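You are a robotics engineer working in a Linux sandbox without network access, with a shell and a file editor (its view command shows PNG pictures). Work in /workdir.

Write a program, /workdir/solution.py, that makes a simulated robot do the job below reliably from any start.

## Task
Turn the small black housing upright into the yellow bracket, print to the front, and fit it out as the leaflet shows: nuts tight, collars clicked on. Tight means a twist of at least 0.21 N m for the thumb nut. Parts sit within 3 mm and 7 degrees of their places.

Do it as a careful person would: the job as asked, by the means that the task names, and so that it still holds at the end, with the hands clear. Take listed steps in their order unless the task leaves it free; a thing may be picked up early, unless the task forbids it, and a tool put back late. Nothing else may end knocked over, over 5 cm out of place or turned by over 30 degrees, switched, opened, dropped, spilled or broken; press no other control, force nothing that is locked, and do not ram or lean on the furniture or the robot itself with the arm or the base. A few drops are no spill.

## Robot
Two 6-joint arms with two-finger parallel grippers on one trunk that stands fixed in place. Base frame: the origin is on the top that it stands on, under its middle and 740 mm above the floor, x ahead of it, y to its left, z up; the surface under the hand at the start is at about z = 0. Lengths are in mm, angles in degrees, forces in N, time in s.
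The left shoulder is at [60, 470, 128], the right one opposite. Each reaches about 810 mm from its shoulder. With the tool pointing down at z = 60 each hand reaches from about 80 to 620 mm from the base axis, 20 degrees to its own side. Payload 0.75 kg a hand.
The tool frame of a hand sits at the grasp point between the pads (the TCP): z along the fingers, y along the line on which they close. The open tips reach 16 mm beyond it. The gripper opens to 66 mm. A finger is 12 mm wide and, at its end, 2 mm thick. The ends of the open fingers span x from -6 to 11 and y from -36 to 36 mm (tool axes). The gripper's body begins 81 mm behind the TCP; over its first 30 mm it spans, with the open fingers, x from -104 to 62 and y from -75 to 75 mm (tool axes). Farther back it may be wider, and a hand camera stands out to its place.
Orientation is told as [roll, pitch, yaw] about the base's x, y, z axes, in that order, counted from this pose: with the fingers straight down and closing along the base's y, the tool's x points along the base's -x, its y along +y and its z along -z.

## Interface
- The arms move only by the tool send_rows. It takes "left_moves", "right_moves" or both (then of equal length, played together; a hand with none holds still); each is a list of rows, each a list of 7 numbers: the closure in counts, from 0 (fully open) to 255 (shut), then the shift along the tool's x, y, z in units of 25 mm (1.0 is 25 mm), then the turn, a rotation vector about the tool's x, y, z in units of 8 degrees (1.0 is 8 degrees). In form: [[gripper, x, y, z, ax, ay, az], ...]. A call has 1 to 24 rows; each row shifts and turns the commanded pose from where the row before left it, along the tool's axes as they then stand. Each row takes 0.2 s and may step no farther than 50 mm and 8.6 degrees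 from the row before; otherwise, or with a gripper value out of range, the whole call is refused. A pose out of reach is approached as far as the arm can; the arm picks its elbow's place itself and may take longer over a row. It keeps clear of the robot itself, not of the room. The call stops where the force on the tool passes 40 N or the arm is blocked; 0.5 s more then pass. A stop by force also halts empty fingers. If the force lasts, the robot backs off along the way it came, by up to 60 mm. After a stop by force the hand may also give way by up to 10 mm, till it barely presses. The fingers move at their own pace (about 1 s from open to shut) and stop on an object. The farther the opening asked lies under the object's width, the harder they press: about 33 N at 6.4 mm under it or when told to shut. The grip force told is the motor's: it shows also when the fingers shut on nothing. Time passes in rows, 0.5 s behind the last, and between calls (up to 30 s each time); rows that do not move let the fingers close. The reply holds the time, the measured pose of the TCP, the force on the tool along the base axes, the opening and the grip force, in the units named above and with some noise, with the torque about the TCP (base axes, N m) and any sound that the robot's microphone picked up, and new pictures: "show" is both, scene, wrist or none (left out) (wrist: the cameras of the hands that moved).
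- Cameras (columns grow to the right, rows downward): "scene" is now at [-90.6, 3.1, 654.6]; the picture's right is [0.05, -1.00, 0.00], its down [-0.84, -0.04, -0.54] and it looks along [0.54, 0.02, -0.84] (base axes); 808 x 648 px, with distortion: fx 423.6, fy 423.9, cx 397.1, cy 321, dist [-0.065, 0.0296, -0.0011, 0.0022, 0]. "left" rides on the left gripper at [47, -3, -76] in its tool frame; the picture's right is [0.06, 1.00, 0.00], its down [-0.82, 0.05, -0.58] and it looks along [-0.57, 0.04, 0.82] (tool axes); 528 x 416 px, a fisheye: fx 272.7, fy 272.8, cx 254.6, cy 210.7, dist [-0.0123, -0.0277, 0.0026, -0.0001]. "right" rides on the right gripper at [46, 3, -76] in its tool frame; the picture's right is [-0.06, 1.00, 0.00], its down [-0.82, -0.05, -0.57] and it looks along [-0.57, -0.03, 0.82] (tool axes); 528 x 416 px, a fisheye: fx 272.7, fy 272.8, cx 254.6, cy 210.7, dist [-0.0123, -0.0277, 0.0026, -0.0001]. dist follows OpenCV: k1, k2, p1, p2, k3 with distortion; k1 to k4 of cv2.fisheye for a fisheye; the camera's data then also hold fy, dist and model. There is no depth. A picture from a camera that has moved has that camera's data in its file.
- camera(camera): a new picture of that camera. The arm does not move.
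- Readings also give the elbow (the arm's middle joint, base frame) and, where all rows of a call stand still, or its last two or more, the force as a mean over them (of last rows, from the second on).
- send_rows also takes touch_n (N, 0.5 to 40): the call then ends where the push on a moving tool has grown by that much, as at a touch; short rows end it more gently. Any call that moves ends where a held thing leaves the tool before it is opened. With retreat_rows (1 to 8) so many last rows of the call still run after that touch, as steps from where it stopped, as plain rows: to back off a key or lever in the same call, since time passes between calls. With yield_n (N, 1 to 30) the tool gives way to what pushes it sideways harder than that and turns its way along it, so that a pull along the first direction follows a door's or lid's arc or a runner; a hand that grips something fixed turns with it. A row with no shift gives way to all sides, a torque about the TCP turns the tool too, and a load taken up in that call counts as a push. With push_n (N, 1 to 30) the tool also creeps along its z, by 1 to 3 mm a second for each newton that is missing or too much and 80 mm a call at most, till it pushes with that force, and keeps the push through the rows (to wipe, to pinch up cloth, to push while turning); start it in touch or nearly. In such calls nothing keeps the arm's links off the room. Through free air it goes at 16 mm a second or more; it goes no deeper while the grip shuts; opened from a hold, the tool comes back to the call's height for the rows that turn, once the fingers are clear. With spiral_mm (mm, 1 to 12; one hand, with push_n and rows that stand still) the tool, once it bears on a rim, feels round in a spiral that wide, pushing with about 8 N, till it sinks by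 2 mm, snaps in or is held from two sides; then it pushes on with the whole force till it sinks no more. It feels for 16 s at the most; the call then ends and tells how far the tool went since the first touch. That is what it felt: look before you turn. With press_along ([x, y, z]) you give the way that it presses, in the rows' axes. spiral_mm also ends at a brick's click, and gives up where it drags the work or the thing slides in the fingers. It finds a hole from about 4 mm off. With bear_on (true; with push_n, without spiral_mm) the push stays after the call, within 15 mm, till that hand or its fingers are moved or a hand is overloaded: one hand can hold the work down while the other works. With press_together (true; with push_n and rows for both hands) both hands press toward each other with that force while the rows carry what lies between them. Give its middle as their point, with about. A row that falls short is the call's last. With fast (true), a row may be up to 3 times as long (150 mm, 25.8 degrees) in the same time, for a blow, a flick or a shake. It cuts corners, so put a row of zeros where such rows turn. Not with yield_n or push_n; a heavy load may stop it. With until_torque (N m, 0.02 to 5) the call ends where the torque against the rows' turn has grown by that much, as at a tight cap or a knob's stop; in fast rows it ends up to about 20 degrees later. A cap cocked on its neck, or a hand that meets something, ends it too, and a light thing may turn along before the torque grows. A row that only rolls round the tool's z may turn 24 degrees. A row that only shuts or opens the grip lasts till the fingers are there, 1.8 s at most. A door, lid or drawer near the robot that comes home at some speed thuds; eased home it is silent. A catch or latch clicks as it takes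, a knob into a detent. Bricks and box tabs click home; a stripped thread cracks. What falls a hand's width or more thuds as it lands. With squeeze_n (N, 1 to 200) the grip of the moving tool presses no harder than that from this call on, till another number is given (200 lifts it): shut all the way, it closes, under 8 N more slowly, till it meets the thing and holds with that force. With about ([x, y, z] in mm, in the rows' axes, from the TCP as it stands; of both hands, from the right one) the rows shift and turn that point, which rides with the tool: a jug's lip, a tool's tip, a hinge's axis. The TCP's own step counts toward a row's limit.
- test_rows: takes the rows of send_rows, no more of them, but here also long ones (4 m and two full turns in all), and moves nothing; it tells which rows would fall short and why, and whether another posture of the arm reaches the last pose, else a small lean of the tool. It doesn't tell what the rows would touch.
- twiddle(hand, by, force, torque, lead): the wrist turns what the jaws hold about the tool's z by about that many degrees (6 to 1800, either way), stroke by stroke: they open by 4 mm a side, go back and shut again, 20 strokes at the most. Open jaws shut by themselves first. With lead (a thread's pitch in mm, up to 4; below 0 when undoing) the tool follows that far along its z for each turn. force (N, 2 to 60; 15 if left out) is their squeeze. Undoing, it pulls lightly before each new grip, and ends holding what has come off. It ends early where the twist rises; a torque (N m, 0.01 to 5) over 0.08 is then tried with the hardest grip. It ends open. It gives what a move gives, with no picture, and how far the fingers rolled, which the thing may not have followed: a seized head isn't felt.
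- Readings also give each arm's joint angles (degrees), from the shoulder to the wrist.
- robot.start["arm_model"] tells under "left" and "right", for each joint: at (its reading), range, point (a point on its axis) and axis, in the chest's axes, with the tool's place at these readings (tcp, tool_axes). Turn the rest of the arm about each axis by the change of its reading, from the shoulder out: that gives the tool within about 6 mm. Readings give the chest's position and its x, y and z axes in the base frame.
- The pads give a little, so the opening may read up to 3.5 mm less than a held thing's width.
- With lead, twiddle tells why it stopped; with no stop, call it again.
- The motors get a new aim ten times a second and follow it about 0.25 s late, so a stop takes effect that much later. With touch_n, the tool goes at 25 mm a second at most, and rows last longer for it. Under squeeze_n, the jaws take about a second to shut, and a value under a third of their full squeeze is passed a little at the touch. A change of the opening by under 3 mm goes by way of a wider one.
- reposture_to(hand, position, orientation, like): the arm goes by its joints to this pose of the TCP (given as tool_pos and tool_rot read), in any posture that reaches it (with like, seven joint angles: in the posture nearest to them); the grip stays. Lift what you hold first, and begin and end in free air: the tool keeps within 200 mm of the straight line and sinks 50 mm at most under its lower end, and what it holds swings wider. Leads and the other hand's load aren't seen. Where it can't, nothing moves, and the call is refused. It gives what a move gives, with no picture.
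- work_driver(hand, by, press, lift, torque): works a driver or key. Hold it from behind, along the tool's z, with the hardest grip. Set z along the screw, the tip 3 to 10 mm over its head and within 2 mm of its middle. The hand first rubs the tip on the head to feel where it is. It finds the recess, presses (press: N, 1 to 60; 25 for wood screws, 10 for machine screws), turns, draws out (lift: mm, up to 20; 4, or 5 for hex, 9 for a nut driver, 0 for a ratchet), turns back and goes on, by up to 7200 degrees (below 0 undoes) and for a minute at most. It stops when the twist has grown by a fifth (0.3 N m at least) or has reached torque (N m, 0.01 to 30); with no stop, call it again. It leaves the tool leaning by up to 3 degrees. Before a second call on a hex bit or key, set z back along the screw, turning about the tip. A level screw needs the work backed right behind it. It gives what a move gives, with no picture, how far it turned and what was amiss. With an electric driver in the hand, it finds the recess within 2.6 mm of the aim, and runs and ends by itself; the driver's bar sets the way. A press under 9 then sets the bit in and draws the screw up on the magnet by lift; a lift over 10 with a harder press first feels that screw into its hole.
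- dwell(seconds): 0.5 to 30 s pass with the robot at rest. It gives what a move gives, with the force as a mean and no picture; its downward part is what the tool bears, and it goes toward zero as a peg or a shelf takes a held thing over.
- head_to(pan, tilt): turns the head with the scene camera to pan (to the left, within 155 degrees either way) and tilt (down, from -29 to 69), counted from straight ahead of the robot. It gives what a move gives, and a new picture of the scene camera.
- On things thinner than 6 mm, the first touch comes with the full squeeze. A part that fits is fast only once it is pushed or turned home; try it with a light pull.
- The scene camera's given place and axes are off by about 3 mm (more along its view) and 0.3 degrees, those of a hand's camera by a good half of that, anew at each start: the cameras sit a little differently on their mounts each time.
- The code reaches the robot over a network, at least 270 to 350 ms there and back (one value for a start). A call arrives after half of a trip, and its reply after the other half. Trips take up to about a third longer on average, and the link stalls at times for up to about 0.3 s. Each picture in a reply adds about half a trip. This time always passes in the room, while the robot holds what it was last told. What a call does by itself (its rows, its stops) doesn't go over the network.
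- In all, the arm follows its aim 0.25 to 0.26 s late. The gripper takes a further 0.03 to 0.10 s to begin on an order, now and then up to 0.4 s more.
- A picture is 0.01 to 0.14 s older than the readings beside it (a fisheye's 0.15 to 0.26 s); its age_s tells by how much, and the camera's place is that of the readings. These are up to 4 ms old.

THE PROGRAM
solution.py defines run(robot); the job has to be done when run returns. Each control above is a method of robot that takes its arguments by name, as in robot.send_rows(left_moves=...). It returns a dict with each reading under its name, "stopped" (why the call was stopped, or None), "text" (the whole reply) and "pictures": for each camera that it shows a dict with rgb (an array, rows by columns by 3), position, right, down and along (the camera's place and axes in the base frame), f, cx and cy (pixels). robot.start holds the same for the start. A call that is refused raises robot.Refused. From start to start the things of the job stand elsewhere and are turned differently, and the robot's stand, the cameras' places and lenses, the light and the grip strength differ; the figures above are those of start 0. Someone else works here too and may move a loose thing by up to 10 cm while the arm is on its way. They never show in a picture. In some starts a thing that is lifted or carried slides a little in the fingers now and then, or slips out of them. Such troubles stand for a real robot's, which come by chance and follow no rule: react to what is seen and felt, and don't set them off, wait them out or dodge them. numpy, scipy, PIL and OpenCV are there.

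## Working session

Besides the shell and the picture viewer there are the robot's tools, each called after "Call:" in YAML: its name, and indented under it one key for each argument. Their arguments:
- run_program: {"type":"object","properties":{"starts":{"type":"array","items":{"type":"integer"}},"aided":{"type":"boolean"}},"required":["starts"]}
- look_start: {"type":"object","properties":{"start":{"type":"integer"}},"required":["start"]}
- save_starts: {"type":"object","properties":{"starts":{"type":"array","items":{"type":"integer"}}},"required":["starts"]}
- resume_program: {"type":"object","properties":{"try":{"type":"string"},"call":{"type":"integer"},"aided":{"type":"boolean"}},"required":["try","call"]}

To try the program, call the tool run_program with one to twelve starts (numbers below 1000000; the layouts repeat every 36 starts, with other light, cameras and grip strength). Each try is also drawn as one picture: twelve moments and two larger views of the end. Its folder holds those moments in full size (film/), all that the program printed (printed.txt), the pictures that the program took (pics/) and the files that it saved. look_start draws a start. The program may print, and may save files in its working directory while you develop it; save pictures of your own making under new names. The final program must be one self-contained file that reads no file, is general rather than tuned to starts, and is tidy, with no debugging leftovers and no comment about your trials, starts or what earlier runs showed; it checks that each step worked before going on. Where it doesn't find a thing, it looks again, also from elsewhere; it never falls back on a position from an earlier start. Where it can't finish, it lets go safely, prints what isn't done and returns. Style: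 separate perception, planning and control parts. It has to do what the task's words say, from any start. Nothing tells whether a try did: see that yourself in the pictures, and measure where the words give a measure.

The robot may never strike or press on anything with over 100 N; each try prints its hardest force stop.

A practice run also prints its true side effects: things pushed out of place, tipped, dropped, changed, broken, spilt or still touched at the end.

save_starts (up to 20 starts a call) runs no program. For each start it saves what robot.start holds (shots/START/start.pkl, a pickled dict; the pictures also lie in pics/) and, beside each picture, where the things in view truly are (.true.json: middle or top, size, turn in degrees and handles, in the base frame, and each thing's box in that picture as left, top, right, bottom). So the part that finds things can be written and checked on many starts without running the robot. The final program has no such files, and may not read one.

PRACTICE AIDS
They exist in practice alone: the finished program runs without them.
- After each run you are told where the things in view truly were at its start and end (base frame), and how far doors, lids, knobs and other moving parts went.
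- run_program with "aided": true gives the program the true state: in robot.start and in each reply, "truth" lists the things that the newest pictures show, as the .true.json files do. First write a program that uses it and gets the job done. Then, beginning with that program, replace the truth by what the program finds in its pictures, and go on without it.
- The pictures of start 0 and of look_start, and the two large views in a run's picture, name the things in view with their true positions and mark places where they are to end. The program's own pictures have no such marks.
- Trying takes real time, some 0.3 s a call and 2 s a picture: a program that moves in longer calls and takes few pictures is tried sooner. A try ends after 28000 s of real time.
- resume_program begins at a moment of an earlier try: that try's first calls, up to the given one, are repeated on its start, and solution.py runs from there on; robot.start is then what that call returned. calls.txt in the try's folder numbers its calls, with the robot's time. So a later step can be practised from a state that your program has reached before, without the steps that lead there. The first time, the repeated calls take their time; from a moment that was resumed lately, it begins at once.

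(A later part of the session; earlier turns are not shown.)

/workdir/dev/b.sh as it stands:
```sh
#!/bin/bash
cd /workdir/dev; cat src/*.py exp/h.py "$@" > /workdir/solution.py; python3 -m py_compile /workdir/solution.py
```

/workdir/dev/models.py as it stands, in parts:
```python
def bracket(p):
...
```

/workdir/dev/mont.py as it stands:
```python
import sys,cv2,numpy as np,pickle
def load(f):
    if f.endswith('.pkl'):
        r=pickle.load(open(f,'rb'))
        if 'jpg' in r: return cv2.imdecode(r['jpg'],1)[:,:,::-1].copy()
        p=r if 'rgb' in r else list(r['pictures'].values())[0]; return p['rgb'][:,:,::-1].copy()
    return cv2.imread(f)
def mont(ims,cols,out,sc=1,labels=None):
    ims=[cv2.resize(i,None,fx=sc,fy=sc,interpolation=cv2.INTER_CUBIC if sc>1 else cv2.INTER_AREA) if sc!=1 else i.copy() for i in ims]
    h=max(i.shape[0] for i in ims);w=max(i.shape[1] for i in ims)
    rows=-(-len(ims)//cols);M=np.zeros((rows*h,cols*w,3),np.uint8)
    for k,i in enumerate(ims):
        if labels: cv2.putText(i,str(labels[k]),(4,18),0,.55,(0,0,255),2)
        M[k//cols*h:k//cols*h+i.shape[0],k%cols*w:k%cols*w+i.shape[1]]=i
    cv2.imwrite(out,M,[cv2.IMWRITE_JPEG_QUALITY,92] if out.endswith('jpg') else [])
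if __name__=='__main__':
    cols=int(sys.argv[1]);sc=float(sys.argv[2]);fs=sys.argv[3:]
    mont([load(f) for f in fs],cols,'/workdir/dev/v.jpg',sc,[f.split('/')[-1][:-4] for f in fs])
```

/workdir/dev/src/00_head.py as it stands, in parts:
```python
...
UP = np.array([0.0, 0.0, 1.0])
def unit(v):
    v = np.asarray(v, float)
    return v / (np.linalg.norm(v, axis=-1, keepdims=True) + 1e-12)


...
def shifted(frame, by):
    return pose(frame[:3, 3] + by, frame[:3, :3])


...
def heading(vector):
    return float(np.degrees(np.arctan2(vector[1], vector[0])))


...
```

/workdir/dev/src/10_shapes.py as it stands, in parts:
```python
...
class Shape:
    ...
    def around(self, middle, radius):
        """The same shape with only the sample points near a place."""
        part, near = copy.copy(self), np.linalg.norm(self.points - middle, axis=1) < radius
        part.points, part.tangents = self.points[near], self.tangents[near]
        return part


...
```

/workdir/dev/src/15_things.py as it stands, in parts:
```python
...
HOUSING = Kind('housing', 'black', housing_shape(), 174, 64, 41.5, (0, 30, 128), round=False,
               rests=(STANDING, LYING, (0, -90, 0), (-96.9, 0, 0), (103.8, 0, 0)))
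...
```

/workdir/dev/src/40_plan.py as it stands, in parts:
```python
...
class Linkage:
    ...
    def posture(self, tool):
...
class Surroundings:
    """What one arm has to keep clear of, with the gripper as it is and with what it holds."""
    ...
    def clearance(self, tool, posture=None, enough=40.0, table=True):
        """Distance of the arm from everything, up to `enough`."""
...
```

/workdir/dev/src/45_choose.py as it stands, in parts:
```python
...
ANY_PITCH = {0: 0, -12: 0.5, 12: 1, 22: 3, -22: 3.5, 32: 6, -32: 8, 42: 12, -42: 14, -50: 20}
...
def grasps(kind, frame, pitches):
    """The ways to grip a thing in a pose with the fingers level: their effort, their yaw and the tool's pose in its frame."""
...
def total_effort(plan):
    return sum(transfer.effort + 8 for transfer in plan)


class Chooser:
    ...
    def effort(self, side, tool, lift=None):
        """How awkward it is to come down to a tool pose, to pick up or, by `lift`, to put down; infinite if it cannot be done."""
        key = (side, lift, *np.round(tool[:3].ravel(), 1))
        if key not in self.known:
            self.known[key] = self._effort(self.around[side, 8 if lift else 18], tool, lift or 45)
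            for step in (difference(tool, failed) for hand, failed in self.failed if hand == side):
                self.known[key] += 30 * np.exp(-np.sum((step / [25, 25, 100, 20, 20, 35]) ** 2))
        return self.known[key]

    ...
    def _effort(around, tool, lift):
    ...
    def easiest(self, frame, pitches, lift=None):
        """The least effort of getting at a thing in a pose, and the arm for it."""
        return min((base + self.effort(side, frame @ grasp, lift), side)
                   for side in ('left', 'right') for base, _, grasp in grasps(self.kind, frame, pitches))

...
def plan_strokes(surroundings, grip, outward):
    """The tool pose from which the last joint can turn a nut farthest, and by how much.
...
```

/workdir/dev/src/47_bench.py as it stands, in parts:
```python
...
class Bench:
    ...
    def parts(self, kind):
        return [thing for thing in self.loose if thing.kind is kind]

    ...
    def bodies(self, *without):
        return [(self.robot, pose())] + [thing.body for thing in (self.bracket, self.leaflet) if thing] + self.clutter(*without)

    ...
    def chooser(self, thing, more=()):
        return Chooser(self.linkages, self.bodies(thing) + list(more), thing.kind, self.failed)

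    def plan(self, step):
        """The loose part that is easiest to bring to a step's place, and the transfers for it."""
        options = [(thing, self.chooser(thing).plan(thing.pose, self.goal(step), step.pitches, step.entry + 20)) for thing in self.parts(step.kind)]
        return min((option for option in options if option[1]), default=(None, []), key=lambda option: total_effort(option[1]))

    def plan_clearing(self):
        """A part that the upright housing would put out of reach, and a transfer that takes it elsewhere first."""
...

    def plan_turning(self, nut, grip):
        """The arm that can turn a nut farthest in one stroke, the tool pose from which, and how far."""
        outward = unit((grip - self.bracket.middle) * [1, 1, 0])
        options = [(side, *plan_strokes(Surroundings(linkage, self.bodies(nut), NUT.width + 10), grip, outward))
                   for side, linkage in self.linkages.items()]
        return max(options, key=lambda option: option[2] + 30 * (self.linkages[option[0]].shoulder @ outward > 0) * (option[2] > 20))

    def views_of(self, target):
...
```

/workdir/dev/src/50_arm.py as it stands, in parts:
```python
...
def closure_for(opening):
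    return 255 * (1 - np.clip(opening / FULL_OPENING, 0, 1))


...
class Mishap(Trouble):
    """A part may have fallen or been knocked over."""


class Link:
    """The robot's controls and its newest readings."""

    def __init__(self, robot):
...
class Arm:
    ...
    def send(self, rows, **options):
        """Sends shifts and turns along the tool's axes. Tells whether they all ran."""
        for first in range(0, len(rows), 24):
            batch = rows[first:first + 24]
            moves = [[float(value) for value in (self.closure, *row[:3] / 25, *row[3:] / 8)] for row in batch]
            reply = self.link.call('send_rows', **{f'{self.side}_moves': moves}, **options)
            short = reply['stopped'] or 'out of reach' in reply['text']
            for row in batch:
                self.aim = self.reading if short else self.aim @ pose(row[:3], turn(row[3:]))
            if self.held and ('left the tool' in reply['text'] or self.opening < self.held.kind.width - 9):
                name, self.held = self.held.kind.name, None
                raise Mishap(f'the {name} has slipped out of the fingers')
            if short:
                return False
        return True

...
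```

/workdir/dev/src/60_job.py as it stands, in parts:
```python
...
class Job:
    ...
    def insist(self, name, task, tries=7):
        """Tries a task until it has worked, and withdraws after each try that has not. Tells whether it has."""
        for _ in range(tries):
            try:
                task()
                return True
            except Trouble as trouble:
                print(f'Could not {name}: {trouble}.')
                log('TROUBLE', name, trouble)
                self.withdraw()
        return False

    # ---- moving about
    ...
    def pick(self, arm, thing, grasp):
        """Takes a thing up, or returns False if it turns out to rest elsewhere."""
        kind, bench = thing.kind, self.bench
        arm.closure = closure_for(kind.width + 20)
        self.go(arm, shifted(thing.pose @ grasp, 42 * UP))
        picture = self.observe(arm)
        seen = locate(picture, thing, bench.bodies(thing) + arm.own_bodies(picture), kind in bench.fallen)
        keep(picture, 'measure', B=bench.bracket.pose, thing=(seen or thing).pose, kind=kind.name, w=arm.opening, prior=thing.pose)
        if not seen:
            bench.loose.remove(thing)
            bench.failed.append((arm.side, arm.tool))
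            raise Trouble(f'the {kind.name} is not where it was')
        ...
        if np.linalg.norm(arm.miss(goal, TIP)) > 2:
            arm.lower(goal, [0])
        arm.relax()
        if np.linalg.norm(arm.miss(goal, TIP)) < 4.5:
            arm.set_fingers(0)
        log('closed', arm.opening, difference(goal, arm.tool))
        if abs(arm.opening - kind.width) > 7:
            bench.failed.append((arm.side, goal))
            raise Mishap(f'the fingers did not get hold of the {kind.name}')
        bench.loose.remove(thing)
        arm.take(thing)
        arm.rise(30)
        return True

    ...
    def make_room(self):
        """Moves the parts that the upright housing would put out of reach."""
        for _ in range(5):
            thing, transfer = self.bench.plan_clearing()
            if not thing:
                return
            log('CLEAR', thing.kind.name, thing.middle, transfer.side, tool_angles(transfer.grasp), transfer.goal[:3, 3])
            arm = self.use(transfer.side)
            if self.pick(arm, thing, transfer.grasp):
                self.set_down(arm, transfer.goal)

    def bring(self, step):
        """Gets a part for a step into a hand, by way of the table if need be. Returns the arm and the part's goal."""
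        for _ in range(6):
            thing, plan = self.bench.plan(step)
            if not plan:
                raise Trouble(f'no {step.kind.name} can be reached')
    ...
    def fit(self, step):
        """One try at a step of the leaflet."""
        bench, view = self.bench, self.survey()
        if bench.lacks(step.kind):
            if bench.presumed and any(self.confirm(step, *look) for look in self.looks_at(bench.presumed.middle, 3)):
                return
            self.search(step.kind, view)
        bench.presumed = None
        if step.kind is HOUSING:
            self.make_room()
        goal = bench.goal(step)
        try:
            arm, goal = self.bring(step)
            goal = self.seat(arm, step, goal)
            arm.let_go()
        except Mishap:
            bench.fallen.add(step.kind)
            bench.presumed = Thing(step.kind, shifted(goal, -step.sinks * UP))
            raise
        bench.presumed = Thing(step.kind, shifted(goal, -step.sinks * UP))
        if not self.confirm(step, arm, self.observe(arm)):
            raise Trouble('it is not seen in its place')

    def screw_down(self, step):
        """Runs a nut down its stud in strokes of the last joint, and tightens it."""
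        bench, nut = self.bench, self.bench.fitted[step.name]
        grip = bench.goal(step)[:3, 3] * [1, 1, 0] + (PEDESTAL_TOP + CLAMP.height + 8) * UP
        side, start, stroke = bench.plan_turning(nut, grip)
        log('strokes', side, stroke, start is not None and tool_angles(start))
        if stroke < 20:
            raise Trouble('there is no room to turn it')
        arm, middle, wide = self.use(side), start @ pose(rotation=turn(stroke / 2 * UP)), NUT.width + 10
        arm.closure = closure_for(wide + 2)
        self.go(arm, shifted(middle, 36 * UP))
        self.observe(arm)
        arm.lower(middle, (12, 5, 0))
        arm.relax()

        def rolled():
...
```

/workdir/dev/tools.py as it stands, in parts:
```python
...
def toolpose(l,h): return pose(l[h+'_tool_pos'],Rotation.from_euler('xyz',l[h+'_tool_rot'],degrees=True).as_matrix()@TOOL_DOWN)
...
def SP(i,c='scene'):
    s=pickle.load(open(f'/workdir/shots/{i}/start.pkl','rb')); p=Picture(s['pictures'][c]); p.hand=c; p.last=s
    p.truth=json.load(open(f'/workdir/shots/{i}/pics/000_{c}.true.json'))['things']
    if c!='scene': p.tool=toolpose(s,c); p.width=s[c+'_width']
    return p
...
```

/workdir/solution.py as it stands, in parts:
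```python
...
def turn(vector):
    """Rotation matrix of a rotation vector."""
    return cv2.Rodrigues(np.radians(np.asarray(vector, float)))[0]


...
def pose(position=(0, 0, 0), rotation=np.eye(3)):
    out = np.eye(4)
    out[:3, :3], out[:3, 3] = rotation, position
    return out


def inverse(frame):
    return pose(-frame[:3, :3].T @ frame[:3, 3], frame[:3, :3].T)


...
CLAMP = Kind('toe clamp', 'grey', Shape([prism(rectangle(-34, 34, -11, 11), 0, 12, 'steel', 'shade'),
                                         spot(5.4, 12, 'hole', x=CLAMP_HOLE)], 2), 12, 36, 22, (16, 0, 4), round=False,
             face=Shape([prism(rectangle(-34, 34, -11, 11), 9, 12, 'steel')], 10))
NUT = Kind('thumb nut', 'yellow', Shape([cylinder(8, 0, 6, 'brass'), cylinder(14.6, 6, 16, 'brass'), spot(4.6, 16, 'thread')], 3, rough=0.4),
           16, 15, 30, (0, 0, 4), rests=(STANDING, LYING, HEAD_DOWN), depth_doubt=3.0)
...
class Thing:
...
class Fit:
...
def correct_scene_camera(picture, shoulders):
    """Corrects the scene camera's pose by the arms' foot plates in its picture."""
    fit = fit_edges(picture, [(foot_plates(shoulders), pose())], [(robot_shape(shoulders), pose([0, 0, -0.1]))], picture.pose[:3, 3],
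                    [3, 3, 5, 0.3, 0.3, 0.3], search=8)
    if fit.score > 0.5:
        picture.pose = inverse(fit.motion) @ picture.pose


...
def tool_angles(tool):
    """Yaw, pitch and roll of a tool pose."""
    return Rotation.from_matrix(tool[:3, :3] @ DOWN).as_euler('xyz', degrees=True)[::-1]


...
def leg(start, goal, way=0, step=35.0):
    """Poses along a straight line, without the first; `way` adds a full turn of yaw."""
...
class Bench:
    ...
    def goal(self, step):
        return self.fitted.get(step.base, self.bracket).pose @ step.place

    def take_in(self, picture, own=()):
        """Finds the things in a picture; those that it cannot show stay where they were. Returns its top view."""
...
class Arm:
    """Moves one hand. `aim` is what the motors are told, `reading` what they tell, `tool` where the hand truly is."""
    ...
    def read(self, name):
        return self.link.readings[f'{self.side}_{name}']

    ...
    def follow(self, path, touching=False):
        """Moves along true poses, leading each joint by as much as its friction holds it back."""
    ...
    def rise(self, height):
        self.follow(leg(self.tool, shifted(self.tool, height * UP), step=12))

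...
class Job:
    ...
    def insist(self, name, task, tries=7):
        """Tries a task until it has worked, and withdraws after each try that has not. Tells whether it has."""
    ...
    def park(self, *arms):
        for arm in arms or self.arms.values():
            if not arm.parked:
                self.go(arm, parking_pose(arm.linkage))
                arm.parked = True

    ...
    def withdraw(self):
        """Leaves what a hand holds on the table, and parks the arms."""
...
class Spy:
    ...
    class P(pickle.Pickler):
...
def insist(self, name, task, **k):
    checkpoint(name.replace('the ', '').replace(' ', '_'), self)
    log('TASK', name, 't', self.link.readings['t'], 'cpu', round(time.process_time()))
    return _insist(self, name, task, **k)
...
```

```bash
cd /workdir/dev; cat > off.py <<'E'
# offline: the whole job with a kinematic fake robot and perception stubs
import os,sys,json; os.makedirs(f'/tmp/off{os.getpid()}',exist_ok=True); os.chdir(f'/tmp/off{os.getpid()}')
exec(compile(open('/workdir/solution.py').read(),'/workdir/solution.py','exec'))
exec(open('/workdir/dev/tools.py').read())
LOG=[]
def log(*a): LOG.append(a)
def keep(*a,**k): pass
def checkpoint(*a): pass
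class Fake:
    Refused=KeyError
    def __init__(s,start):
        s.start=start; s.r={k:v for k,v in start.items() if k!='pictures'}; s.w=dict(left=0,right=0); s.rows=0; s.calls=0
        s.P={h:toolpose(s.r,h) for h in('left','right')}
    def send_rows(s,**k):
        s.calls+=1
        for h in s.P:
            for r in k.get(h+'_moves',[]):
                assert 0<=r[0]<=255 and np.linalg.norm(r[1:4])<=2 and (np.linalg.norm(r[4:])<=8.6/8 or not any(r[1:6]) and abs(r[6])<=3),r
                s.P[h]=s.P[h]@pose(np.array(r[1:4])*25,turn(np.array(r[4:])*8)); s.r[h+'_width']=max(s.w[h],66*(1-r[0]/255)); s.rows+=1
            s.r[h+'_tool_pos']=list(s.P[h][:3,3]); s.r[h+'_tool_rot']=list(tool_angles(s.P[h])[::-1])
        return dict(s.r,text='',stopped='torque' if 'until_torque' in k else None,pictures={})
    def camera(s,camera): return dict(text='',stopped=None,pictures=s.start['pictures'])
def joint_play(p): return np.full(6,1e-4)
class Pic: tool=pose()
Job.observe=lambda s,arm:Pic; Job.measure_load=lambda *a:None; Job.on_seat=lambda s,a,p,st,g:g; Job.survey=lambda s:s.park()
Arm.tighten=lambda s,r:0.4; Arm.look=lambda s:Pic; Arm.calibrate_mount=lambda s,p:None
Arm.localise=lambda *a:Fit(pose(),1.,100,0,0,0)
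def locate(p,thing,*a):
    for h in F.w: F.w[h]=thing.kind.width
    return thing
def find_in_place(p,thing,*a):
    for h in F.w: F.w[h]=NUT.width if thing.kind is NUT else 0
    return thing
def shows_in_bore(*a): return True
Arm.sink=lambda s,d:s.rise(-6)
def insert(s,arm,step,goal): arm.follow(leg(arm.tool,goal@inverse(arm.in_hand))); return True
Job.insert=insert
def dry(st,jitter=0,seed=0):
    global F; LOG.clear(); rng=np.random.default_rng(seed)
    F=Fake(pickle.load(open(f'/workdir/shots/{st}/start.pkl','rb'))); job=Job(F); b=job.bench; t0=time.time()
    p=SP(st); correct_scene_camera(p,[l.shoulder for l in b.linkages.values()]); b.take_in(p)
    first=sorted(t.kind.name for t in b.loose)
    b.loose=[t for t in map(truth_thing,p.truth) if t]
    if st%36==26 and sum(t.kind is CLAMP for t in b.loose)<2: b.loose.append(Thing(CLAMP,pose([-91,-22,0],turn([0,0,40]))))
    tasks=list(job.tasks())[1:]; job.park()
    while tasks and job.insist(*tasks[0],tries=3): tasks.pop(0)
    job.withdraw()
    pl=[a for a in LOG if a[0]=='PLAN']
    print(st,'OK' if not tasks else 'FAILED '+tasks[0][0],len(b.loose),'rows',F.rows,'cpu',round(time.time()-t0),'relays',[a[1][-6:] for a in pl if len(a[3])>1][1:],'hard',[(a[1][-10:],t[3]) for a in pl for t in a[3][:1] if t[3]>27],
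          'clear',[a[1] for a in LOG if a[0]=='CLEAR'],'strokes',[(a[1][0],a[2]) for a in LOG if a[0]=='strokes'],flush=True)
if __name__=='__main__':
    for st in sys.argv[1:]: dry(int(st))
E
export OMP_NUM_THREADS=1; (python3 off.py $(seq 0 2 35) > /tmp/o0.txt 2>&1 &) ; timeout 560 python3 off.py $(seq 1 2 35) > /tmp/o1.txt 2>&1; cat /tmp/o0.txt /tmp/o1.txt | cut -c1-250
```

```text
0 OK 0 rows 1271 cpu 92 relays [' clamp', 'mb nut'] hard [] clear [] strokes [('r', 168.0), ('l', 84.0)]
2 OK 0 rows 1068 cpu 67 relays [] hard [(' toe clamp', 31)] clear [] strokes [('r', 168.0), ('l', 78.0)]
Could not fit the left toe clamp: no toe clamp can be reached.
Could not fit the left toe clamp: no toe clamp can be reached.
Could not fit the left toe clamp: no toe clamp can be reached.
4 FAILED fit the left toe clamp 9 rows 331 cpu 71 relays [] hard [] clear [] strokes []
6 OK 0 rows 1223 cpu 49 relays [' clamp', 'mb nut'] hard [] clear [] strokes [('r', 168.0), ('l', 60.0)]
8 OK 0 rows 1169 cpu 43 relays [' clamp'] hard [] clear [] strokes [('r', 168.0), ('l', 84.0)]
10 OK 0 rows 1246 cpu 41 relays [' clamp'] hard [] clear [] strokes [('r', 168.0), ('l', 84.0)]
12 OK 0 rows 1213 cpu 53 relays [' clamp', 'mb nut'] hard [] clear [] strokes [('r', 168.0), ('l', 60.0)]
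Could not fit the left thumb nut: there is no clear route.
14 OK 0 rows 1298 cpu 74 relays [' clamp'] hard [] clear [] strokes [('r', 168.0), ('l', 60.0)]
16 OK 0 rows 1234 cpu 69 relays [' clamp', 'mb nut'] hard [(' toe clamp', 34)] clear [] strokes [('r', 168.0), ('l', 72.0)]
1 OK 0 rows 1241 cpu 102 relays [' clamp', 'mb nut'] hard [] clear [] strokes [('r', 168.0), ('l', 66.0)]
3 OK 0 rows 1222 cpu 73 relays [' clamp', 'mb nut'] hard [] clear [] strokes [('r', 168.0), ('l', 72.0)]
5 OK 0 rows 1125 cpu 79 relays ['mb nut'] hard [(' toe clamp', 28)] clear [] strokes [('r', 168.0), ('l', 84.0)]
7 OK 0 rows 1259 cpu 50 relays [' clamp', 'mb nut'] hard [] clear [] strokes [('r', 168.0), ('l', 72.0)]
9 OK 0 rows 1167 cpu 31 relays ['mb nut'] hard [] clear [] strokes [('r', 168.0), ('l', 72.0)]
11 OK 0 rows 1295 cpu 39 relays [' clamp'] hard [] clear [] strokes [('r', 168.0), ('l', 78.0)]
13 OK 0 rows 1201 cpu 41 relays ['mb nut'] hard [] clear [] strokes [('r', 168.0), ('l', 84.0)]
15 OK 0 rows 1262 cpu 57 relays [' clamp', 'mb nut'] hard [] clear [] strokes [('r', 168.0), ('l', 78.0)]
17 OK 0 rows 1227 cpu 87 relays ['collar'] hard [] clear [] strokes [('r', 168.0), ('l', 84.0)]
```

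```bash
cd /workdir/dev; export OMP_NUM_THREADS=1; (python3 off.py $(seq 19 2 35) > /tmp/o1.txt 2>&1 &) ; cat > t36.py <<'E'
__name__='x'; exec(open('/workdir/dev/off.py').read())
st=int(sys.argv[1]); s=pickle.load(open(f'/workdir/shots/{st}/start.pkl','rb')); F=Fake(s); job=Job(F); b=job.bench
p=SP(st); correct_scene_camera(p,[l.shoulder for l in b.linkages.values()]); b.take_in(p); b.loose=[t for t in map(truth_thing,p.truth) if t]
print('bracket',b.bracket.pose[:3,3],'leaflet',b.leaflet.pose[:3,3],heading(b.leaflet.pose[:3,0]))
H=[(HOUSING.shape,b.goal(b.steps[0]))]
for t in b.loose:
    if t.kind is not HOUSING: print(t.kind.name,t.middle,round(heading(t.pose[:3,0])),b.chooser(t).easiest(t.pose,ANY_PITCH),b.chooser(t,H).easiest(t.pose,ANY_PITCH))
print(b.plan_clearing())
E
python3 t36.py 4; cat /tmp/o0.txt | tail -n +13 | cut -c1-200
```

```text
bracket [153.89   0.55  -0.  ] leaflet [322.43  14.78   0.  ] -10.499999999999998
spring [199.  387.   22.5] 82 (np.float64(3.135590929467659), 'left') (np.float64(3.135590929467659), 'left')
slider [293. 314.   7.] 140 (np.float64(2.1229581487717266), 'left') (np.float64(2.1229581487717266), 'left')
toe clamp [  23. -115.    6.] -79 (np.float64(2.9325702047446254), 'right') (np.float64(2.9325702047446254), 'right')
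hose spout [ 185. -193.   25.] -103 (np.float64(2.0736701007624148), 'right') (np.float64(2.0736701007624148), 'right')
toe clamp [224.  16.   6.] -94 (inf, 'left') (inf, 'left')
hose spout [ 271. -260.   25.] 89 (np.float64(2.576879373420395), 'right') (np.float64(2.576879373420395), 'right')
thumb nut [  41. -314.    8.] -175 (np.float64(5.0345983652749435), 'right') (np.float64(5.0345983652749435), 'right')
collar [ 121.   -335.     10.25] -125 (np.float64(7.1700593093924745), 'right') (np.float64(7.1700593093924745), 'right')
thumb nut [ 186. -269.    8.] -83 (np.float64(2.1171345407594835), 'right') (np.float64(2.1171345407594835), 'right')
collar [ 201.   -367.     10.25] -94 (np.float64(3.092011053881852), 'right') (np.float64(3.092011053881852), 'right')
(None, None)
16 OK 0 rows 1234 cpu 69 relays [' clamp', 'mb nut'] hard [(' toe clamp', 34)] clear [] strokes [('r', 168.0), ('l', 72.0)]
18 OK 0 rows 1189 cpu 107 relays ['mb nut'] hard [] clear [] strokes [('r', 168.0), ('l', 78.0)]
```

View /workdir/shots/4/pics/000_scene.png

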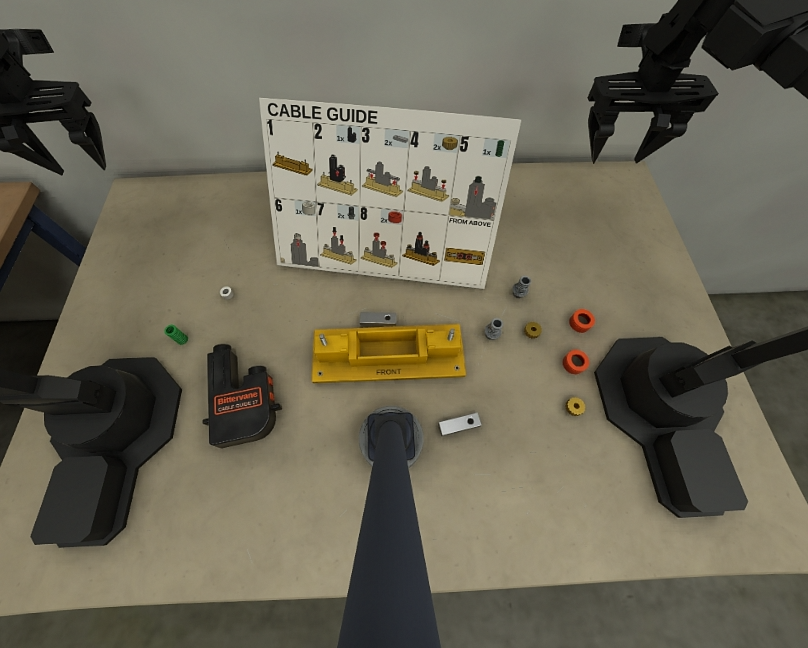

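```bash
cd /workdir/dev; cat >> t36.py <<'E'
t=[t for t in b.loose if t.kind is CLAMP][1]
for extra in (18,12,8,6):
  for side in ('left','right'):
    S=Surroundings(b.linkages[side],b.bodies(t),22+extra); out=[]
    for e,yaw,g in grasps(CLAMP,t.pose,{0:0,12:0,-12:0,22:0,-22:0}):
        T=t.pose@g; out.append((yaw,round(tool_angles(g)[1]),round(S.linkage.posture(T).slack),round(S.clearance(T,None,14,False),1)))
    print(extra,side,[o for o in out if o[2]>0])
E
python3 t36.py 4 | tail -8 | sed 's/np.float64//g'; cat /tmp/o0.txt | tail -n +15 | cut -c1-200; cat /tmp/o1.txt | cut -c1-200
```

```text
18 left [(0, 0, 34, (-2.6)), (180, 0, 18, (-2.6)), (0, 12, 25, (-2.7)), (180, 12, 24, (-3.4)), (0, -12, 41, (-3.4)), (180, -12, 15, (-2.7)), (0, 22, 15, (-2.8)), (180, 22, 28, (-3.4)), (0, -22, 29, (-3.4)), (180, -22, 15, (-2.8))]
18 right [(0, 0, 10, (-2.6)), (180, 0, 34, (-2.6)), (0, 12, 14, (-2.7)), (180, 12, 25, (-3.4)), (0, -12, 8, (-3.4)), (180, -12, 41, (-2.7)), (0, 22, 22, (-2.8)), (180, 22, 14, (-3.4)), (0, -22, 8, (-3.4)), (180, -22, 26, (-2.8))]
12 left [(0, 0, 34, (-0.4)), (180, 0, 18, (-0.4)), (0, 12, 25, (-0.4)), (180, 12, 24, (-0.4)), (0, -12, 41, (-0.4)), (180, -12, 15, (-0.4)), (0, 22, 15, (-0.7)), (180, 22, 28, (-1.3)), (0, -22, 29, (-0.4)), (180, -22, 15, (-0.4))]
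12 right [(0, 0, 10, (-0.4)), (180, 0, 34, (-0.4)), (0, 12, 14, (-0.4)), (180, 12, 25, (-0.4)), (0, -12, 8, (-0.4)), (180, -12, 41, (-0.4)), (0, 22, 22, (-0.7)), (180, 22, 14, (-1.3)), (0, -22, 8, (-0.4)), (180, -22, 26, (-0.4))]
8 left [(0, 0, 34, (1.6)), (180, 0, 18, (1.6)), (0, 12, 25, (1.4)), (180, 12, 24, (1.6)), (0, -12, 41, (1.6)), (180, -12, 15, (-0.1)), (0, 22, 15, (-2.7)), (180, 22, 28, (0.7)), (0, -22, 29, (-0.0)), (180, -22, 15, (-0.2))]
8 right [(0, 0, 10, (1.6)), (180, 0, 34, (1.6)), (0, 12, 14, (1.6)), (180, 12, 25, (1.6)), (0, -12, 8, (0.4)), (180, -12, 41, (1.6)), (0, 22, 22, (-2.7)), (180, 22, 14, (0.7)), (0, -22, 8, (-0.0)), (180, -22, 26, (-0.2))]
6 left [(0, 0, 34, (2.6)), (180, 0, 18, (2.6)), (0, 12, 25, (1.4)), (180, 12, 24, (2.6)), (0, -12, 41, (2.6)), (180, -12, 15, (-0.1)), (0, 22, 15, (-3.7)), (180, 22, 28, (1.7)), (0, -22, 29, (1.0)), (180, -22, 15, (-0.2))]
6 right [(0, 0, 10, (2.6)), (180, 0, 34, (2.6)), (0, 12, 14, (2.6)), (180, 12, 25, (2.0)), (0, -12, 8, (0.4)), (180, -12, 41, (2.6)), (0, 22, 22, (-3.7)), (180, 22, 14, (1.7)), (0, -22, 8, (1.0)), (180, -22, 26, (-0.2))]
Could not fit the left thumb nut: there is no clear route.
20 OK 0 rows 1267 cpu 143 relays [' clamp'] hard [] clear [] strokes [('r', 168.0), ('l', 72.0)]
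19 OK 0 rows 1330 cpu 145 relays [' clamp', 'mb nut'] hard [] clear [] strokes [('r', 168.0), ('l', 60.0)]
```

```bash
cd /workdir/dev; python3 - <<'E'
def sub(p,*pairs):
    s=open(p).read()
    for a,b in zip(pairs[::2],pairs[1::2]):
        assert s.count(a)==1,(p,a,s.count(a))
        s=s.replace(a,b)
    open(p,'w').write(s)
sub('src/45_choose.py','''            self.known[key] = self._effort(self.around[side, 8 if lift else 18], tool, lift or 45)
''','''            self.known[key] = self._effort(self.around[side, 8 if lift else 18], tool, lift or 45)
            if not lift and self.known[key] > 25:
                self.known[key] = min(self.known[key], 15 + self._effort(self.around[side, 8], tool, 45))
''')
sub('src/47_bench.py','''    def plan_turning(self''','''    def opening_for(self, side, thing, tool):
        """How wide the fingers can be to come down around a thing."""
        for opening in thing.kind.width + np.array([20, 14, 8]):
            if Surroundings(self.linkages[side], self.bodies(thing), opening).clearance(tool, enough=4, table=False) > 2.5:
                break
        return opening

    def plan_turning(self''')
sub('src/60_job.py',"arm.closure = closure_for(kind.width + 20)","arm.closure = closure_for(bench.opening_for(arm.side, thing, thing.pose @ grasp))",
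"raise Mishap(f'the fingers did not","raise Mishap(kind, f'the fingers did not",
'''        except Mishap:
            bench.fallen.add(step.kind)
''','''        except Mishap:
''',
'''                log('TROUBLE', name, trouble)
''','''                log('TROUBLE', name, trouble)
                if isinstance(trouble, Mishap):
                    self.bench.fallen.add(trouble.kind)
''')
sub('src/50_arm.py','''    """A part may have fallen or been knocked over."""
''','''    """A part may have fallen or been knocked over."""

    def __init__(self, kind, message):
        super().__init__(message)
        self.kind = kind
''',
'''                name, self.held = self.held.kind.name, None
                raise Mishap(f'the {name} has''','''                kind, self.held = self.held.kind, None
                raise Mishap(kind, f'the {kind.name} has''')
E
./b.sh /dev/null; cat > t37.py <<'E'
__name__='x'; exec(open('/workdir/dev/off.py').read())
_pr=plan_route
def plan_route(S,a,b):
    r=_pr(S,a,b)
    if r is None:
        for T in (a,b): P=S.linkage.posture(T); print('NOROUTE',T[:3,3],tool_angles(T),P.joints,round(P.slack),round(S.clearance(T),1),[(h,round(S.linkage.posture(shifted(T,h*UP)).slack),round(S.clearance(shifted(T,h*UP)))) for h in (20,45,80,120,170,230)])
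        print([a for a in LOG if a[0]=='PLAN'][-1]); sys.exit()
    return r
dry(int(sys.argv[1]))
E
OMP_NUM_THREADS=1 python3 t37.py 14; cat /tmp/o0.txt | tail -n +17 | cut -c1-200; cat /tmp/o1.txt | cut -c1-200
```

```text
NOROUTE [ 139.52 -183.08   45.98] [126.  32.  -0.] [-88.23  51.64  48.38  21.44  54.63 137.2 ] 18 8.1 [(20, 19, 7), (45, 19, 7), (80, 10, 7), (120, -2, 11), (170, -21, 10), (230, -48, 5)]
NOROUTE [164.51 157.8  129.58] [15.04 32.   -0.  ] [-53.98   3.74 110.79 -30.2   79.66 -59.71] 46 17.9 [(20, 43, 21), (45, 39, 26), (80, 33, 40), (120, 27, 40), (170, 18, 40), (230, 8, 40)]
('PLAN', 'left thumb nut', array([ 146., -192.,    0.]), [('left', array([-105.,   32.,    0.]), array([153.86, 154.94,  80.1 ]), 21)])
22 OK 0 rows 1173 cpu 95 relays ['mb nut'] hard [] clear [] strokes [('r', 168.0), ('l', 84.0)]
19 OK 0 rows 1330 cpu 145 relays [' clamp', 'mb nut'] hard [] clear [] strokes [('r', 168.0), ('l', 60.0)]
21 OK 0 rows 1241 cpu 121 relays [' clamp'] hard [] clear [] strokes [('r', 168.0), ('l', 72.0)]
23 OK 0 rows 1282 cpu 87 relays [' clamp', 'mb nut'] hard [] clear [] strokes [('r', 168.0), ('l', 84.0)]
```

```bash
cd /workdir/dev; cat > ed.py <<'E'
def sub(p,*pairs):
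    p='/workdir/dev/'+p; s=open(p).read()
    for a,b in zip(pairs[::2],pairs[1::2]):
        assert s.count(a)==1,(p,a,s.count(a))
        s=s.replace(a,b)
    open(p,'w').write(s)
E
python3 - <<'E'
from ed import sub
sub('src/47_bench.py','''        options = [(thing, self.chooser(thing).plan(thing.pose, self.goal(step), step.pitches, step.entry + 20)) for thing in self.parts(step.kind)]
        return min((option for option in options if option[1]), default=(None, []), key=lambda option: total_effort(option[1]))
''','''        for _ in range(5):
            options = [(thing, self.chooser(thing).plan(thing.pose, self.goal(step), step.pitches, step.entry + 24))
                       for thing in self.parts(step.kind)]
            thing, plan = min((option for option in options if option[1]), default=(None, []), key=lambda option: total_effort(option[1]))
            if not plan or self.can_carry(thing, plan[0], step.entry + 24 if len(plan) == 1 else 26):
                break
            self.failed.append((plan[0].side, thing.pose @ plan[0].grasp))
        return thing, plan

    def can_carry(self, thing, transfer, lift):
        """Whether there is a route for a transfer."""
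        around = Surroundings(self.linkages[transfer.side], self.bodies(thing), thing.kind.width, (thing.kind.shape, inverse(transfer.grasp)))
        return bool(plan_route(around, shifted(thing.pose @ transfer.grasp, 30 * UP), shifted(transfer.goal @ transfer.grasp, lift * UP)))
''')
E
sleep 420; cat /tmp/o0.txt | tail -n +18 | cut -c1-200; tail -n +4 /tmp/o1.txt | cut -c1-200
```

```text
24 OK 0 rows 1163 cpu 69 relays ['mb nut'] hard [(' toe clamp', 29)] clear [] strokes [('r', 168.0), ('l', 72.0)]
Could not fit the left toe clamp: there is no clear route.
Could not fit the left toe clamp: there is no clear route.
26 OK 0 rows 1364 cpu 133 relays [' clamp', ' clamp', ' clamp', 'mb nut'] hard [] clear [] strokes [('r', 168.0), ('l', 60.0)]
28 OK 0 rows 1251 cpu 65 relays [' clamp', 'mb nut'] hard [('slider', 28)] clear [] strokes [('r', 168.0), ('l', 72.0)]
30 OK 0 rows 1181 cpu 72 relays [' clamp'] hard [] clear [] strokes [('r', 168.0), ('l', 84.0)]
32 OK 0 rows 1266 cpu 79 relays [' clamp', 'mb nut'] hard [] clear [] strokes [('r', 168.0), ('l', 72.0)]
25 OK 0 rows 1300 cpu 66 relays [' clamp', 'mb nut'] hard [('slider', 33)] clear [] strokes [('r', 168.0), ('l', 84.0)]
27 OK 0 rows 1216 cpu 69 relays ['mb nut', 'collar'] hard [] clear [] strokes [('r', 168.0), ('l', 84.0)]
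29 OK 0 rows 1207 cpu 76 relays [' clamp', 'mb nut'] hard [] clear [] strokes [('r', 168.0), ('l', 66.0)]
31 OK 0 rows 1311 cpu 96 relays [' clamp', 'collar'] hard [] clear [] strokes [('r', 168.0), ('l', 84.0)]
33 OK 0 rows 1269 cpu 59 relays [' clamp', 'mb nut'] hard [] clear [] strokes [('r', 168.0), ('l', 66.0)]
Could not tighten the left thumb nut: there is no clear route.
Could not tighten the left thumb nut: there is no clear route.
Could not tighten the left thumb nut: there is no clear route.
35 FAILED tighten the left thumb nut 6 rows 674 cpu 45 relays [' clamp'] hard [] clear [] strokes [('r', 168.0), ('r', 108.0), ('r', 108.0), ('r', 108.0)]
```

```bash
cd /workdir/dev; python3 - <<'E'
from ed import sub
sub('src/47_bench.py','''        """The arm that can turn a nut farthest in one stroke, the tool pose from which, and how far."""
        outward = unit((grip - self.bracket.middle) * [1, 1, 0])
        options = [(side, *plan_strokes(Surroundings(linkage, self.bodies(nut), NUT.width + 10), grip, outward))
                   for side, linkage in self.linkages.items()]
        return max(options, key=lambda option: option[2] + 30 * (self.linkages[option[0]].shoulder @ outward > 0) * (option[2] > 20))
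''','''        """The arm that is to turn a nut, the nearer one if it can, with the tool pose at which a stroke begins and its length."""
        outward = unit((grip - self.bracket.middle) * [1, 1, 0])
        for side in sorted(self.linkages, key=lambda side: -self.linkages[side].shoulder @ outward):
            start, stroke = plan_strokes(Surroundings(self.linkages[side], self.bodies(nut), NUT.width + 10), grip, outward)
            if stroke > 20:
                return side, start, stroke
        return None, None, 0.0
''')
sub('src/60_job.py',"        if stroke < 20:\n","        if not side:\n")
E
./b.sh /dev/null; export OMP_NUM_THREADS=1; (python3 off.py 4 35 14 > /tmp/o0.txt 2>&1 &); python3 t31.py $(seq 0 35) 2>&1 | cut -c1-200; sleep 60; cat /tmp/o0.txt
```

```text
9 3.8 ['MISS spring [230. 384.  22.] vis0.3']
10 5.4 ['NO FIXTURE']
11 3.5 ['NO FIXTURE']
15 3.1 ['MISS collar [ 435. -293.   10.] vis0.0']
22 3.7 ['MISS spring [463. 429.  22.] vis0.4']
26 4.5 ['MISS toe clamp [-91. -22.   6.] vis0.0']
30 4.4 ['MISS spring [481. 360.  22.] vis0.0']
{'bracket': array([0.96, 0.96, 0.97]), 'leaflet': array([0.64, 0.71, 0.81]), 'housing': array([0.86, 0.91, 0.93]), 'collar': array([0.15, 0.89, 0.94]), 'thumb nut': array([0.54, 0.84, 0.87]), 'spring'
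scale% rot dx dy resid max [0.43 0.08 0.88 1.28 0.64 2.25] [-0.23  0.06 -0.38 -0.16  1.92  3.7 ] [ 1.42  0.23  2.28  5.    4.25 10.02]
4 OK 0 rows 1317 cpu 85 relays [' clamp', 'mb nut'] hard [] clear ['toe clamp'] strokes [('r', 168.0), ('l', 60.0)]
35 OK 0 rows 1133 cpu 68 relays [' clamp'] hard [] clear [] strokes [('r', 168.0), ('l', 66.0)]
```

Call:
run_program:
  starts: [36,40,62,57]

```text
start 36: the program ran to its end; ended at 659 s after 325 calls; force stops 0; side effects: none; picture: runs/024_start36/film.png
truly, at the start (base frame, mm): small black housing middle [348.0, 331.0, 19.0], turned -86.0 degrees; green spring middle [472.0, 182.0, 23.0], turned 52.0 degrees; white slider middle [194.0, 165.0, 7.0], turned -53.0 degrees; toe clamp middle [397.0, 63.0, 6.0], turned 110.0 degrees; grey hose spout middle [182.0, -120.0, 25.0], turned -46.0 degrees; toe clamp middle [526.0, -281.0, 6.0], turned 19.0 degrees; grey hose spout middle [464.0, 91.0, 25.0], turned 99.0 degrees; thumb nut middle [181.0, -223.0, 8.0], turned 100.0 degrees; orange collar middle [346.0, -143.0, 10.0], turned -87.0 degrees; thumb nut middle [270.0, -254.0, 8.0], turned 48.0 degrees; orange collar middle [297.0, -338.0, 10.0], turned -133.0 degrees; leaflet middle [611.0, 41.0, 133.0], turned -89.0 degrees
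truly, at the end (base frame, mm): small black housing middle [306.0, 50.0, 99.0], turned -90.0 degrees; green spring middle [472.0, 182.0, 23.0], turned 52.0 degrees; white slider middle [194.0, 165.0, 7.0], turned -53.0 degrees; toe clamp middle [306.0, 136.0, 66.0], turned 90.0 degrees; grey hose spout middle [182.0, -120.0, 25.0], turned -46.0 degrees; toe clamp middle [305.0, -38.0, 66.0], turned -90.0 degrees; grey hose spout middle [464.0, 91.0, 25.0], turned 99.0 degrees; thumb nut middle [181.0, -223.0, 8.0], turned 100.0 degrees; orange collar middle [346.0, -143.0, 10.0], turned -87.0 degrees; thumb nut middle [270.0, -254.0, 8.0], turned 48.0 degrees; orange collar middle [297.0, -338.0, 10.0], turned -133.0 degrees
Could not fit the right thumb nut: the thumb nut does not get to its place.
Could not fit the right thumb nut: the thumb nut does not get to its place.
Could not fit the right thumb nut: the thumb nut does not get to its place.
Could not fit the right thumb nut: the thumb nut does not get to its place.
Could not fit the right thumb nut: the thumb nut does not get to its place.
Could not fit the right thumb nut: the thumb nut does not get to its place.
Could not fit the right thumb nut: the thumb nut does not get to its place.
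Not done: fit the right thumb nut, tighten the right thumb nut, fit the left thumb nut, tighten the left thumb nut, fit the spring, fit the slider, fit the short spout, fit the tall spout, fit the short collar, fit the tall collar.

start 40: the program ran to its end; ended at 1074 s after 594 calls; force stops 0; side effects: none; picture: runs/024_start40/film.png
truly, at the start (base frame, mm): small black housing middle [92.0, 253.0, 19.0], turned -79.0 degrees; green spring middle [199.0, 387.0, 23.0], turned 82.0 degrees; white slider middle [293.0, 314.0, 7.0], turned 140.0 degrees; toe clamp middle [23.0, -115.0, 6.0], turned -79.0 degrees; grey hose spout middle [185.0, -193.0, 25.0], turned -103.0 degrees; toe clamp middle [224.0, 16.0, 6.0], turned -94.0 degrees; grey hose spout middle [271.0, -260.0, 25.0], turned 89.0 degrees; thumb nut middle [41.0, -314.0, 8.0], turned -175.0 degrees; orange collar middle [121.0, -335.0, 10.0], turned -125.0 degrees; thumb nut middle [186.0, -269.0, 8.0], turned -83.0 degrees; orange collar middle [201.0, -367.0, 10.0], turned -94.0 degrees; leaflet middle [413.0, -3.0, 133.0], turned -100.0 degrees
truly, at the end (base frame, mm): small black housing middle [155.0, -1.0, 99.0], turned -90.0 degrees; green spring middle [199.0, 387.0, 23.0], turned 82.0 degrees; white slider middle [293.0, 314.0, 7.0], turned 140.0 degrees; toe clamp middle [154.0, -87.0, 66.0], turned -90.0 degrees; grey hose spout middle [185.0, -193.0, 25.0], turned -103.0 degrees; toe clamp middle [155.0, 87.0, 66.0], turned 90.0 degrees; grey hose spout middle [271.0, -260.0, 25.0], turned 89.0 degrees; thumb nut middle [41.0, -314.0, 8.0], turned -175.0 degrees; orange collar middle [121.0, -335.0, 10.0], turned -125.0 degrees; thumb nut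 middle [186.0, -269.0, 8.0], turned -83.0 degrees; orange collar middle [201.0, -367.0, 10.0], turned -94.0 degrees
Could not fit the housing: the fingers did not get hold of the toe clamp.
Could not fit the housing: it does not go in.
Could not fit the right thumb nut: the thumb nut does not get to its place.
Could not fit the right thumb nut: the thumb nut does not get to its place.
Could not fit the right thumb nut: the thumb nut does not get to its place.
Could not fit the right thumb nut: the thumb nut does not get to its place.
Could not fit the right thumb nut: the thumb nut does not get to its place.
Could not fit the right thumb nut: the thumb nut does not get to its place.
Could not fit the right thumb nut: the thumb nut does not get to its place.
Not done: fit the right thumb nut, tighten the right thumb nut, fit the left thumb nut, tighten the left thumb nut, fit the spring, fit the slider, fit the short spout, fit the tall spout, fit the short collar, fit the tall collar.

start 62: the program ran to its end; ended at 528 s after 200 calls; force stops 0; side effects: none; picture: runs/024_start62/film.png
truly, at the start (base frame, mm): small black housing middle [109.0, 273.0, 19.0], turned -74.0 degrees; green spring middle [257.0, -78.0, 23.0], turned 164.0 degrees; white slider middle [299.0, 66.0, 7.0], turned -87.0 degrees; toe clamp middle [-84.0, -270.0, 6.0], turned -50.0 degrees; grey hose spout middle [273.0, -28.0, 25.0], turned -34.0 degrees; toe clamp middle [-91.0, -22.0, 6.0], turned 45.0 degrees; grey hose spout middle [250.0, -320.0, 25.0], turned 9.0 degrees; thumb nut middle [169.0, -207.0, 8.0], turned -95.0 degrees; orange collar middle [228.0, -215.0, 10.0], turned 70.0 degrees; thumb nut middle [119.0, -352.0, 8.0], turned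 -56.0 degrees; orange collar middle [342.0, -318.0, 10.0], turned 101.0 degrees; leaflet middle [467.0, 4.0, 133.0], turned -88.0 degrees
truly, at the end (base frame, mm): small black housing middle [155.0, 0.0, 99.0], turned -90.0 degrees; green spring middle [257.0, -78.0, 23.0], turned 164.0 degrees; white slider middle [299.0, 66.0, 7.0], turned -87.0 degrees; toe clamp middle [156.0, -86.0, 66.0], turned -90.0 degrees; grey hose spout middle [272.0, -28.0, 25.0], turned -33.0 degrees; toe clamp middle [-91.0, -22.0, 6.0], turned 45.0 degrees; grey hose spout middle [250.0, -320.0, 25.0], turned 9.0 degrees; thumb nut middle [169.0, -207.0, 8.0], turned -95.0 degrees; orange collar middle [228.0, -215.0, 10.0], turned 70.0 degrees; thumb nut middle [119.0, -352.0, 8.0], turned -56.0 degrees; orange collar middle [342.0, -318.0, 10.0], turned 101.0 degrees
Could not fit the left toe clamp: the toe clamp is not where it was.
Could not fit the left toe clamp: the toe clamp is not where it was.
Could not fit the left toe clamp: the toe clamp is not where it was.
Could not fit the left toe clamp: the toe clamp is not where it was.
Could not fit the left toe clamp: the toe clamp is not where it was.
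Could not fit the left toe clamp: the toe clamp is not where it was.
Could not fit the left toe clamp: the toe clamp is not where it was.
Not done: fit the left toe clamp, fit the right thumb nut, tighten the right thumb nut, fit the left thumb nut, tighten the left thumb nut, fit the spring, fit the slider, fit the short spout, fit the tall spout, fit the short collar, fit the tall collar.

start 57: the program ran to its end; ended at 671 s after 333 calls; force stops 0; side effects: none; picture: runs/024_start57/film.png
truly, at the start (base frame, mm): small black housing middle [158.0, 146.0, 19.0], turned -59.0 degrees; green spring middle [-18.0, 257.0, 23.0], turned -25.0 degrees; white slider middle [340.0, 292.0, 7.0], turned 31.0 degrees; toe clamp middle [411.0, -80.0, 6.0], turned -150.0 degrees; grey hose spout middle [387.0, 154.0, 25.0], turned 22.0 degrees; toe clamp middle [233.0, -256.0, 6.0], turned 154.0 degrees; grey hose spout middle [148.0, -33.0, 25.0], turned -39.0 degrees; thumb nut middle [52.0, -348.0, 8.0], turned -123.0 degrees; orange collar middle [311.0, -275.0, 10.0], turned -107.0 degrees; thumb nut middle [233.0, -335.0, 8.0], turned -82.0 degrees; orange collar middle [466.0, -311.0, 10.0], turned -84.0 degrees; leaflet middle [576.0, 25.0, 133.0], turned -92.0 degrees
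truly, at the end (base frame, mm): small black housing middle [255.0, -50.0, 99.0], turned -90.0 degrees; green spring middle [-18.0, 257.0, 23.0], turned -25.0 degrees; white slider middle [340.0, 292.0, 7.0], turned 31.0 degrees; toe clamp middle [256.0, -136.0, 66.0], turned -90.0 degrees; grey hose spout middle [387.0, 154.0, 25.0], turned 22.0 degrees; toe clamp middle [255.0, 37.0, 66.0], turned 90.0 degrees; grey hose spout middle [148.0, -33.0, 25.0], turned -39.0 degrees; thumb nut middle [52.0, -348.0, 8.0], turned -123.0 degrees; orange collar middle [311.0, -275.0, 10.0], turned -107.0 degrees; thumb nut middle [233.0, -335.0, 8.0], turned -82.0 degrees; orange collar middle [466.0, -311.0, 10.0], turned -84.0 degrees
Could not fit the right thumb nut: the thumb nut does not get to its place.
Could not fit the right thumb nut: the thumb nut does not get to its place.
Could not fit the right thumb nut: the thumb nut does not get to its place.
Could not fit the right thumb nut: the thumb nut does not get to its place.
Could not fit the right thumb nut: the thumb nut does not get to its place.
Could not fit the right thumb nut: the thumb nut does not get to its place.
Could not fit the right thumb nut: the thumb nut does not get to its place.
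Not done: fit the right thumb nut, tighten the right thumb nut, fit the left thumb nut, tighten the left thumb nut, fit the spring, fit the slider, fit the short spout, fit the tall spout, fit the short collar, fit the tall collar.
```

```bash
cd /workdir/runs; sed -n '/TASK fit the right thumb nut/,$p' 024_start36/log.txt | head -24 | cut -c1-330; echo; sed -n '/TASK fit the left toe clamp/,$p' 024_start62/log.txt | head -24 | cut -c1-300
```

```text
[170] TASK fit the right thumb nut t 349.6 cpu 91
[172]    patch [494.3  94.2] slider 0.74
[172]    patch [198.3 168.1] slider 0.74
[172]    patch [476.1  82. ] slider 0.34
[172] SURVEY collar[ 296. -338.] collar[ 347. -143.] mb nut[ 269. -254.] mb nut[ 181. -222.] spring[474. 183.]  spout[ 182. -121.] slider[491.  95.]  spout[464.  91.] [519.5  40.5]
[172] PLAN right thumb nut [ 268.9 -253.9    0. ] [('right', array([45.,  0.,  0.]), array([304.4, -54.5,  80.1]), 4)]
[175] localise 0.85 40 [ 0.1  0.6  1.3  0.4 -0.1 -0. ]
[175]    silhouettes [0.91]
[175]    edges [(0.85, 60, array([ 0.1, -0.5,  0.2,  0. , -0. ,  0. ]))]
[175] measure thumb nut [  1.6   0.9   0.2   0.   -0.  -45. ]
[175] PLAN right thumb nut [ 270.5 -253.     0.2] [('right', array([90.,  0.,  0.]), array([304.4, -54.5,  80.1]), 4)]
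[178] localise 0.76 41 [-0.   0.5  1.1  0.4 -0.2 -0. ]
[178]    silhouettes [0.89]
[178]    edges [(0.85, 59, array([-0.7,  0.2,  0.1,  0.1, -0. ,  0. ]))]
[178] measure thumb nut [ -0.7  -1.3   0.1   0.1  -0.  -45. ]
[178] PLAN right thumb nut [ 269.7 -254.3    0.3] [('right', array([135.,   0.,   0.]), array([304.4, -54.5,  80.1]), 4)]
[181] localise 0.84 43 [-0.4 -0.5  0.1  0.1  0.  -0. ]
[181]    silhouettes [0.91]
[181]    edges [(0.85, 59, array([-0.1, -0.2,  0.1,  0. , -0. ,  0. ]))]
[181] measure thumb nut [ -0.1  -0.2   0.1   0.   -0.  -45. ]
[181] PLAN right thumb nut [ 269.7 -254.4    0.4] [('right', array([180.,   0.,   0.]), array([304.4, -54.5,  80.1]), 4)]
[184] localise 0.89 44 [-0.  -0.2 -0.2  0.   0.  -0. ]
[184]    silhouettes [0.9]
[184]    edges [(0.85, 59, array([ 0. ,  0. ,  0.1,  0. , -0. ,  0. ]))]

[125] TASK fit the left toe clamp t 252.2 cpu 59
[127]    patch [306.4  67.9] slider 0.7
[127] SURVEY collar[ 343. -318.] collar[ 228. -215.] mb nut[ 169. -207.] mb nut[ 118. -351.] spring[257. -77.]  spout[274. -26.]  spout[ 250. -320.] slider[300.  67.] [375.    3.4]
[127] SEARCH [220.   0.  10.]
[130] localise 0.81 190 [-0.1  0.2  0.1  0.1 -0.1 -0. ]
[130]    patch [ 205.6 -245.2] collar 0.63
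[130]    patch [ 230.8 -142.7] spring 0.58
[130]    patch [253. -62.] toe clamp 0.72
[130]    patch [296.8  64.1] slider 0.65
[130]    patch [274.1  35.2] slider 0.33
[130] PLAN left toe clamp [259.9 -47.9   0. ] [('left', array([180.,  12.,   0.]), array([ 30., 140.,   0.]), 20), ('left', array([ 0., 12.,  0.]), array([153.8,  89. ,  60.6]), 20)]
[133] localise 0.7 80 [ 0.1 -0.6 -0.5  0.1 -0.  -0.1]
[133]    silhouettes [0.01]
[133]    edges []
[133] TROUBLE fit the left toe clamp the toe clamp is not where it was
[135]     ! left hand out of reach, approached as far as the arm can: row 4 (row 4: the arm is stretched; short by 11.0 mm and 0.0 degrees)
[137]    patch [271.7 -80.4] spring 0.84
[137]    patch [306.5  68.1] slider 0.7
[137] SURVEY collar[ 343. -318.] collar[ 228. -215.] mb nut[ 169. -207.] mb nut[ 118. -351.] spring[257. -78.]  spout[274. -26.]  spout[ 250. -320.] slider[301.  67.] [375.    1.9]
[137] SEARCH [220.   0.  10.]
[140] localise 0.78 186 [ 0.1  0.1  0.   0.  -0.1  0. ]
[140]    patch [ 205.1 -245.8] collar 0.62
[140]    patch [ 230.6 -143.7] spring 0.56
[140]    patch [252.7 -63.3] toe clamp 0.71
```

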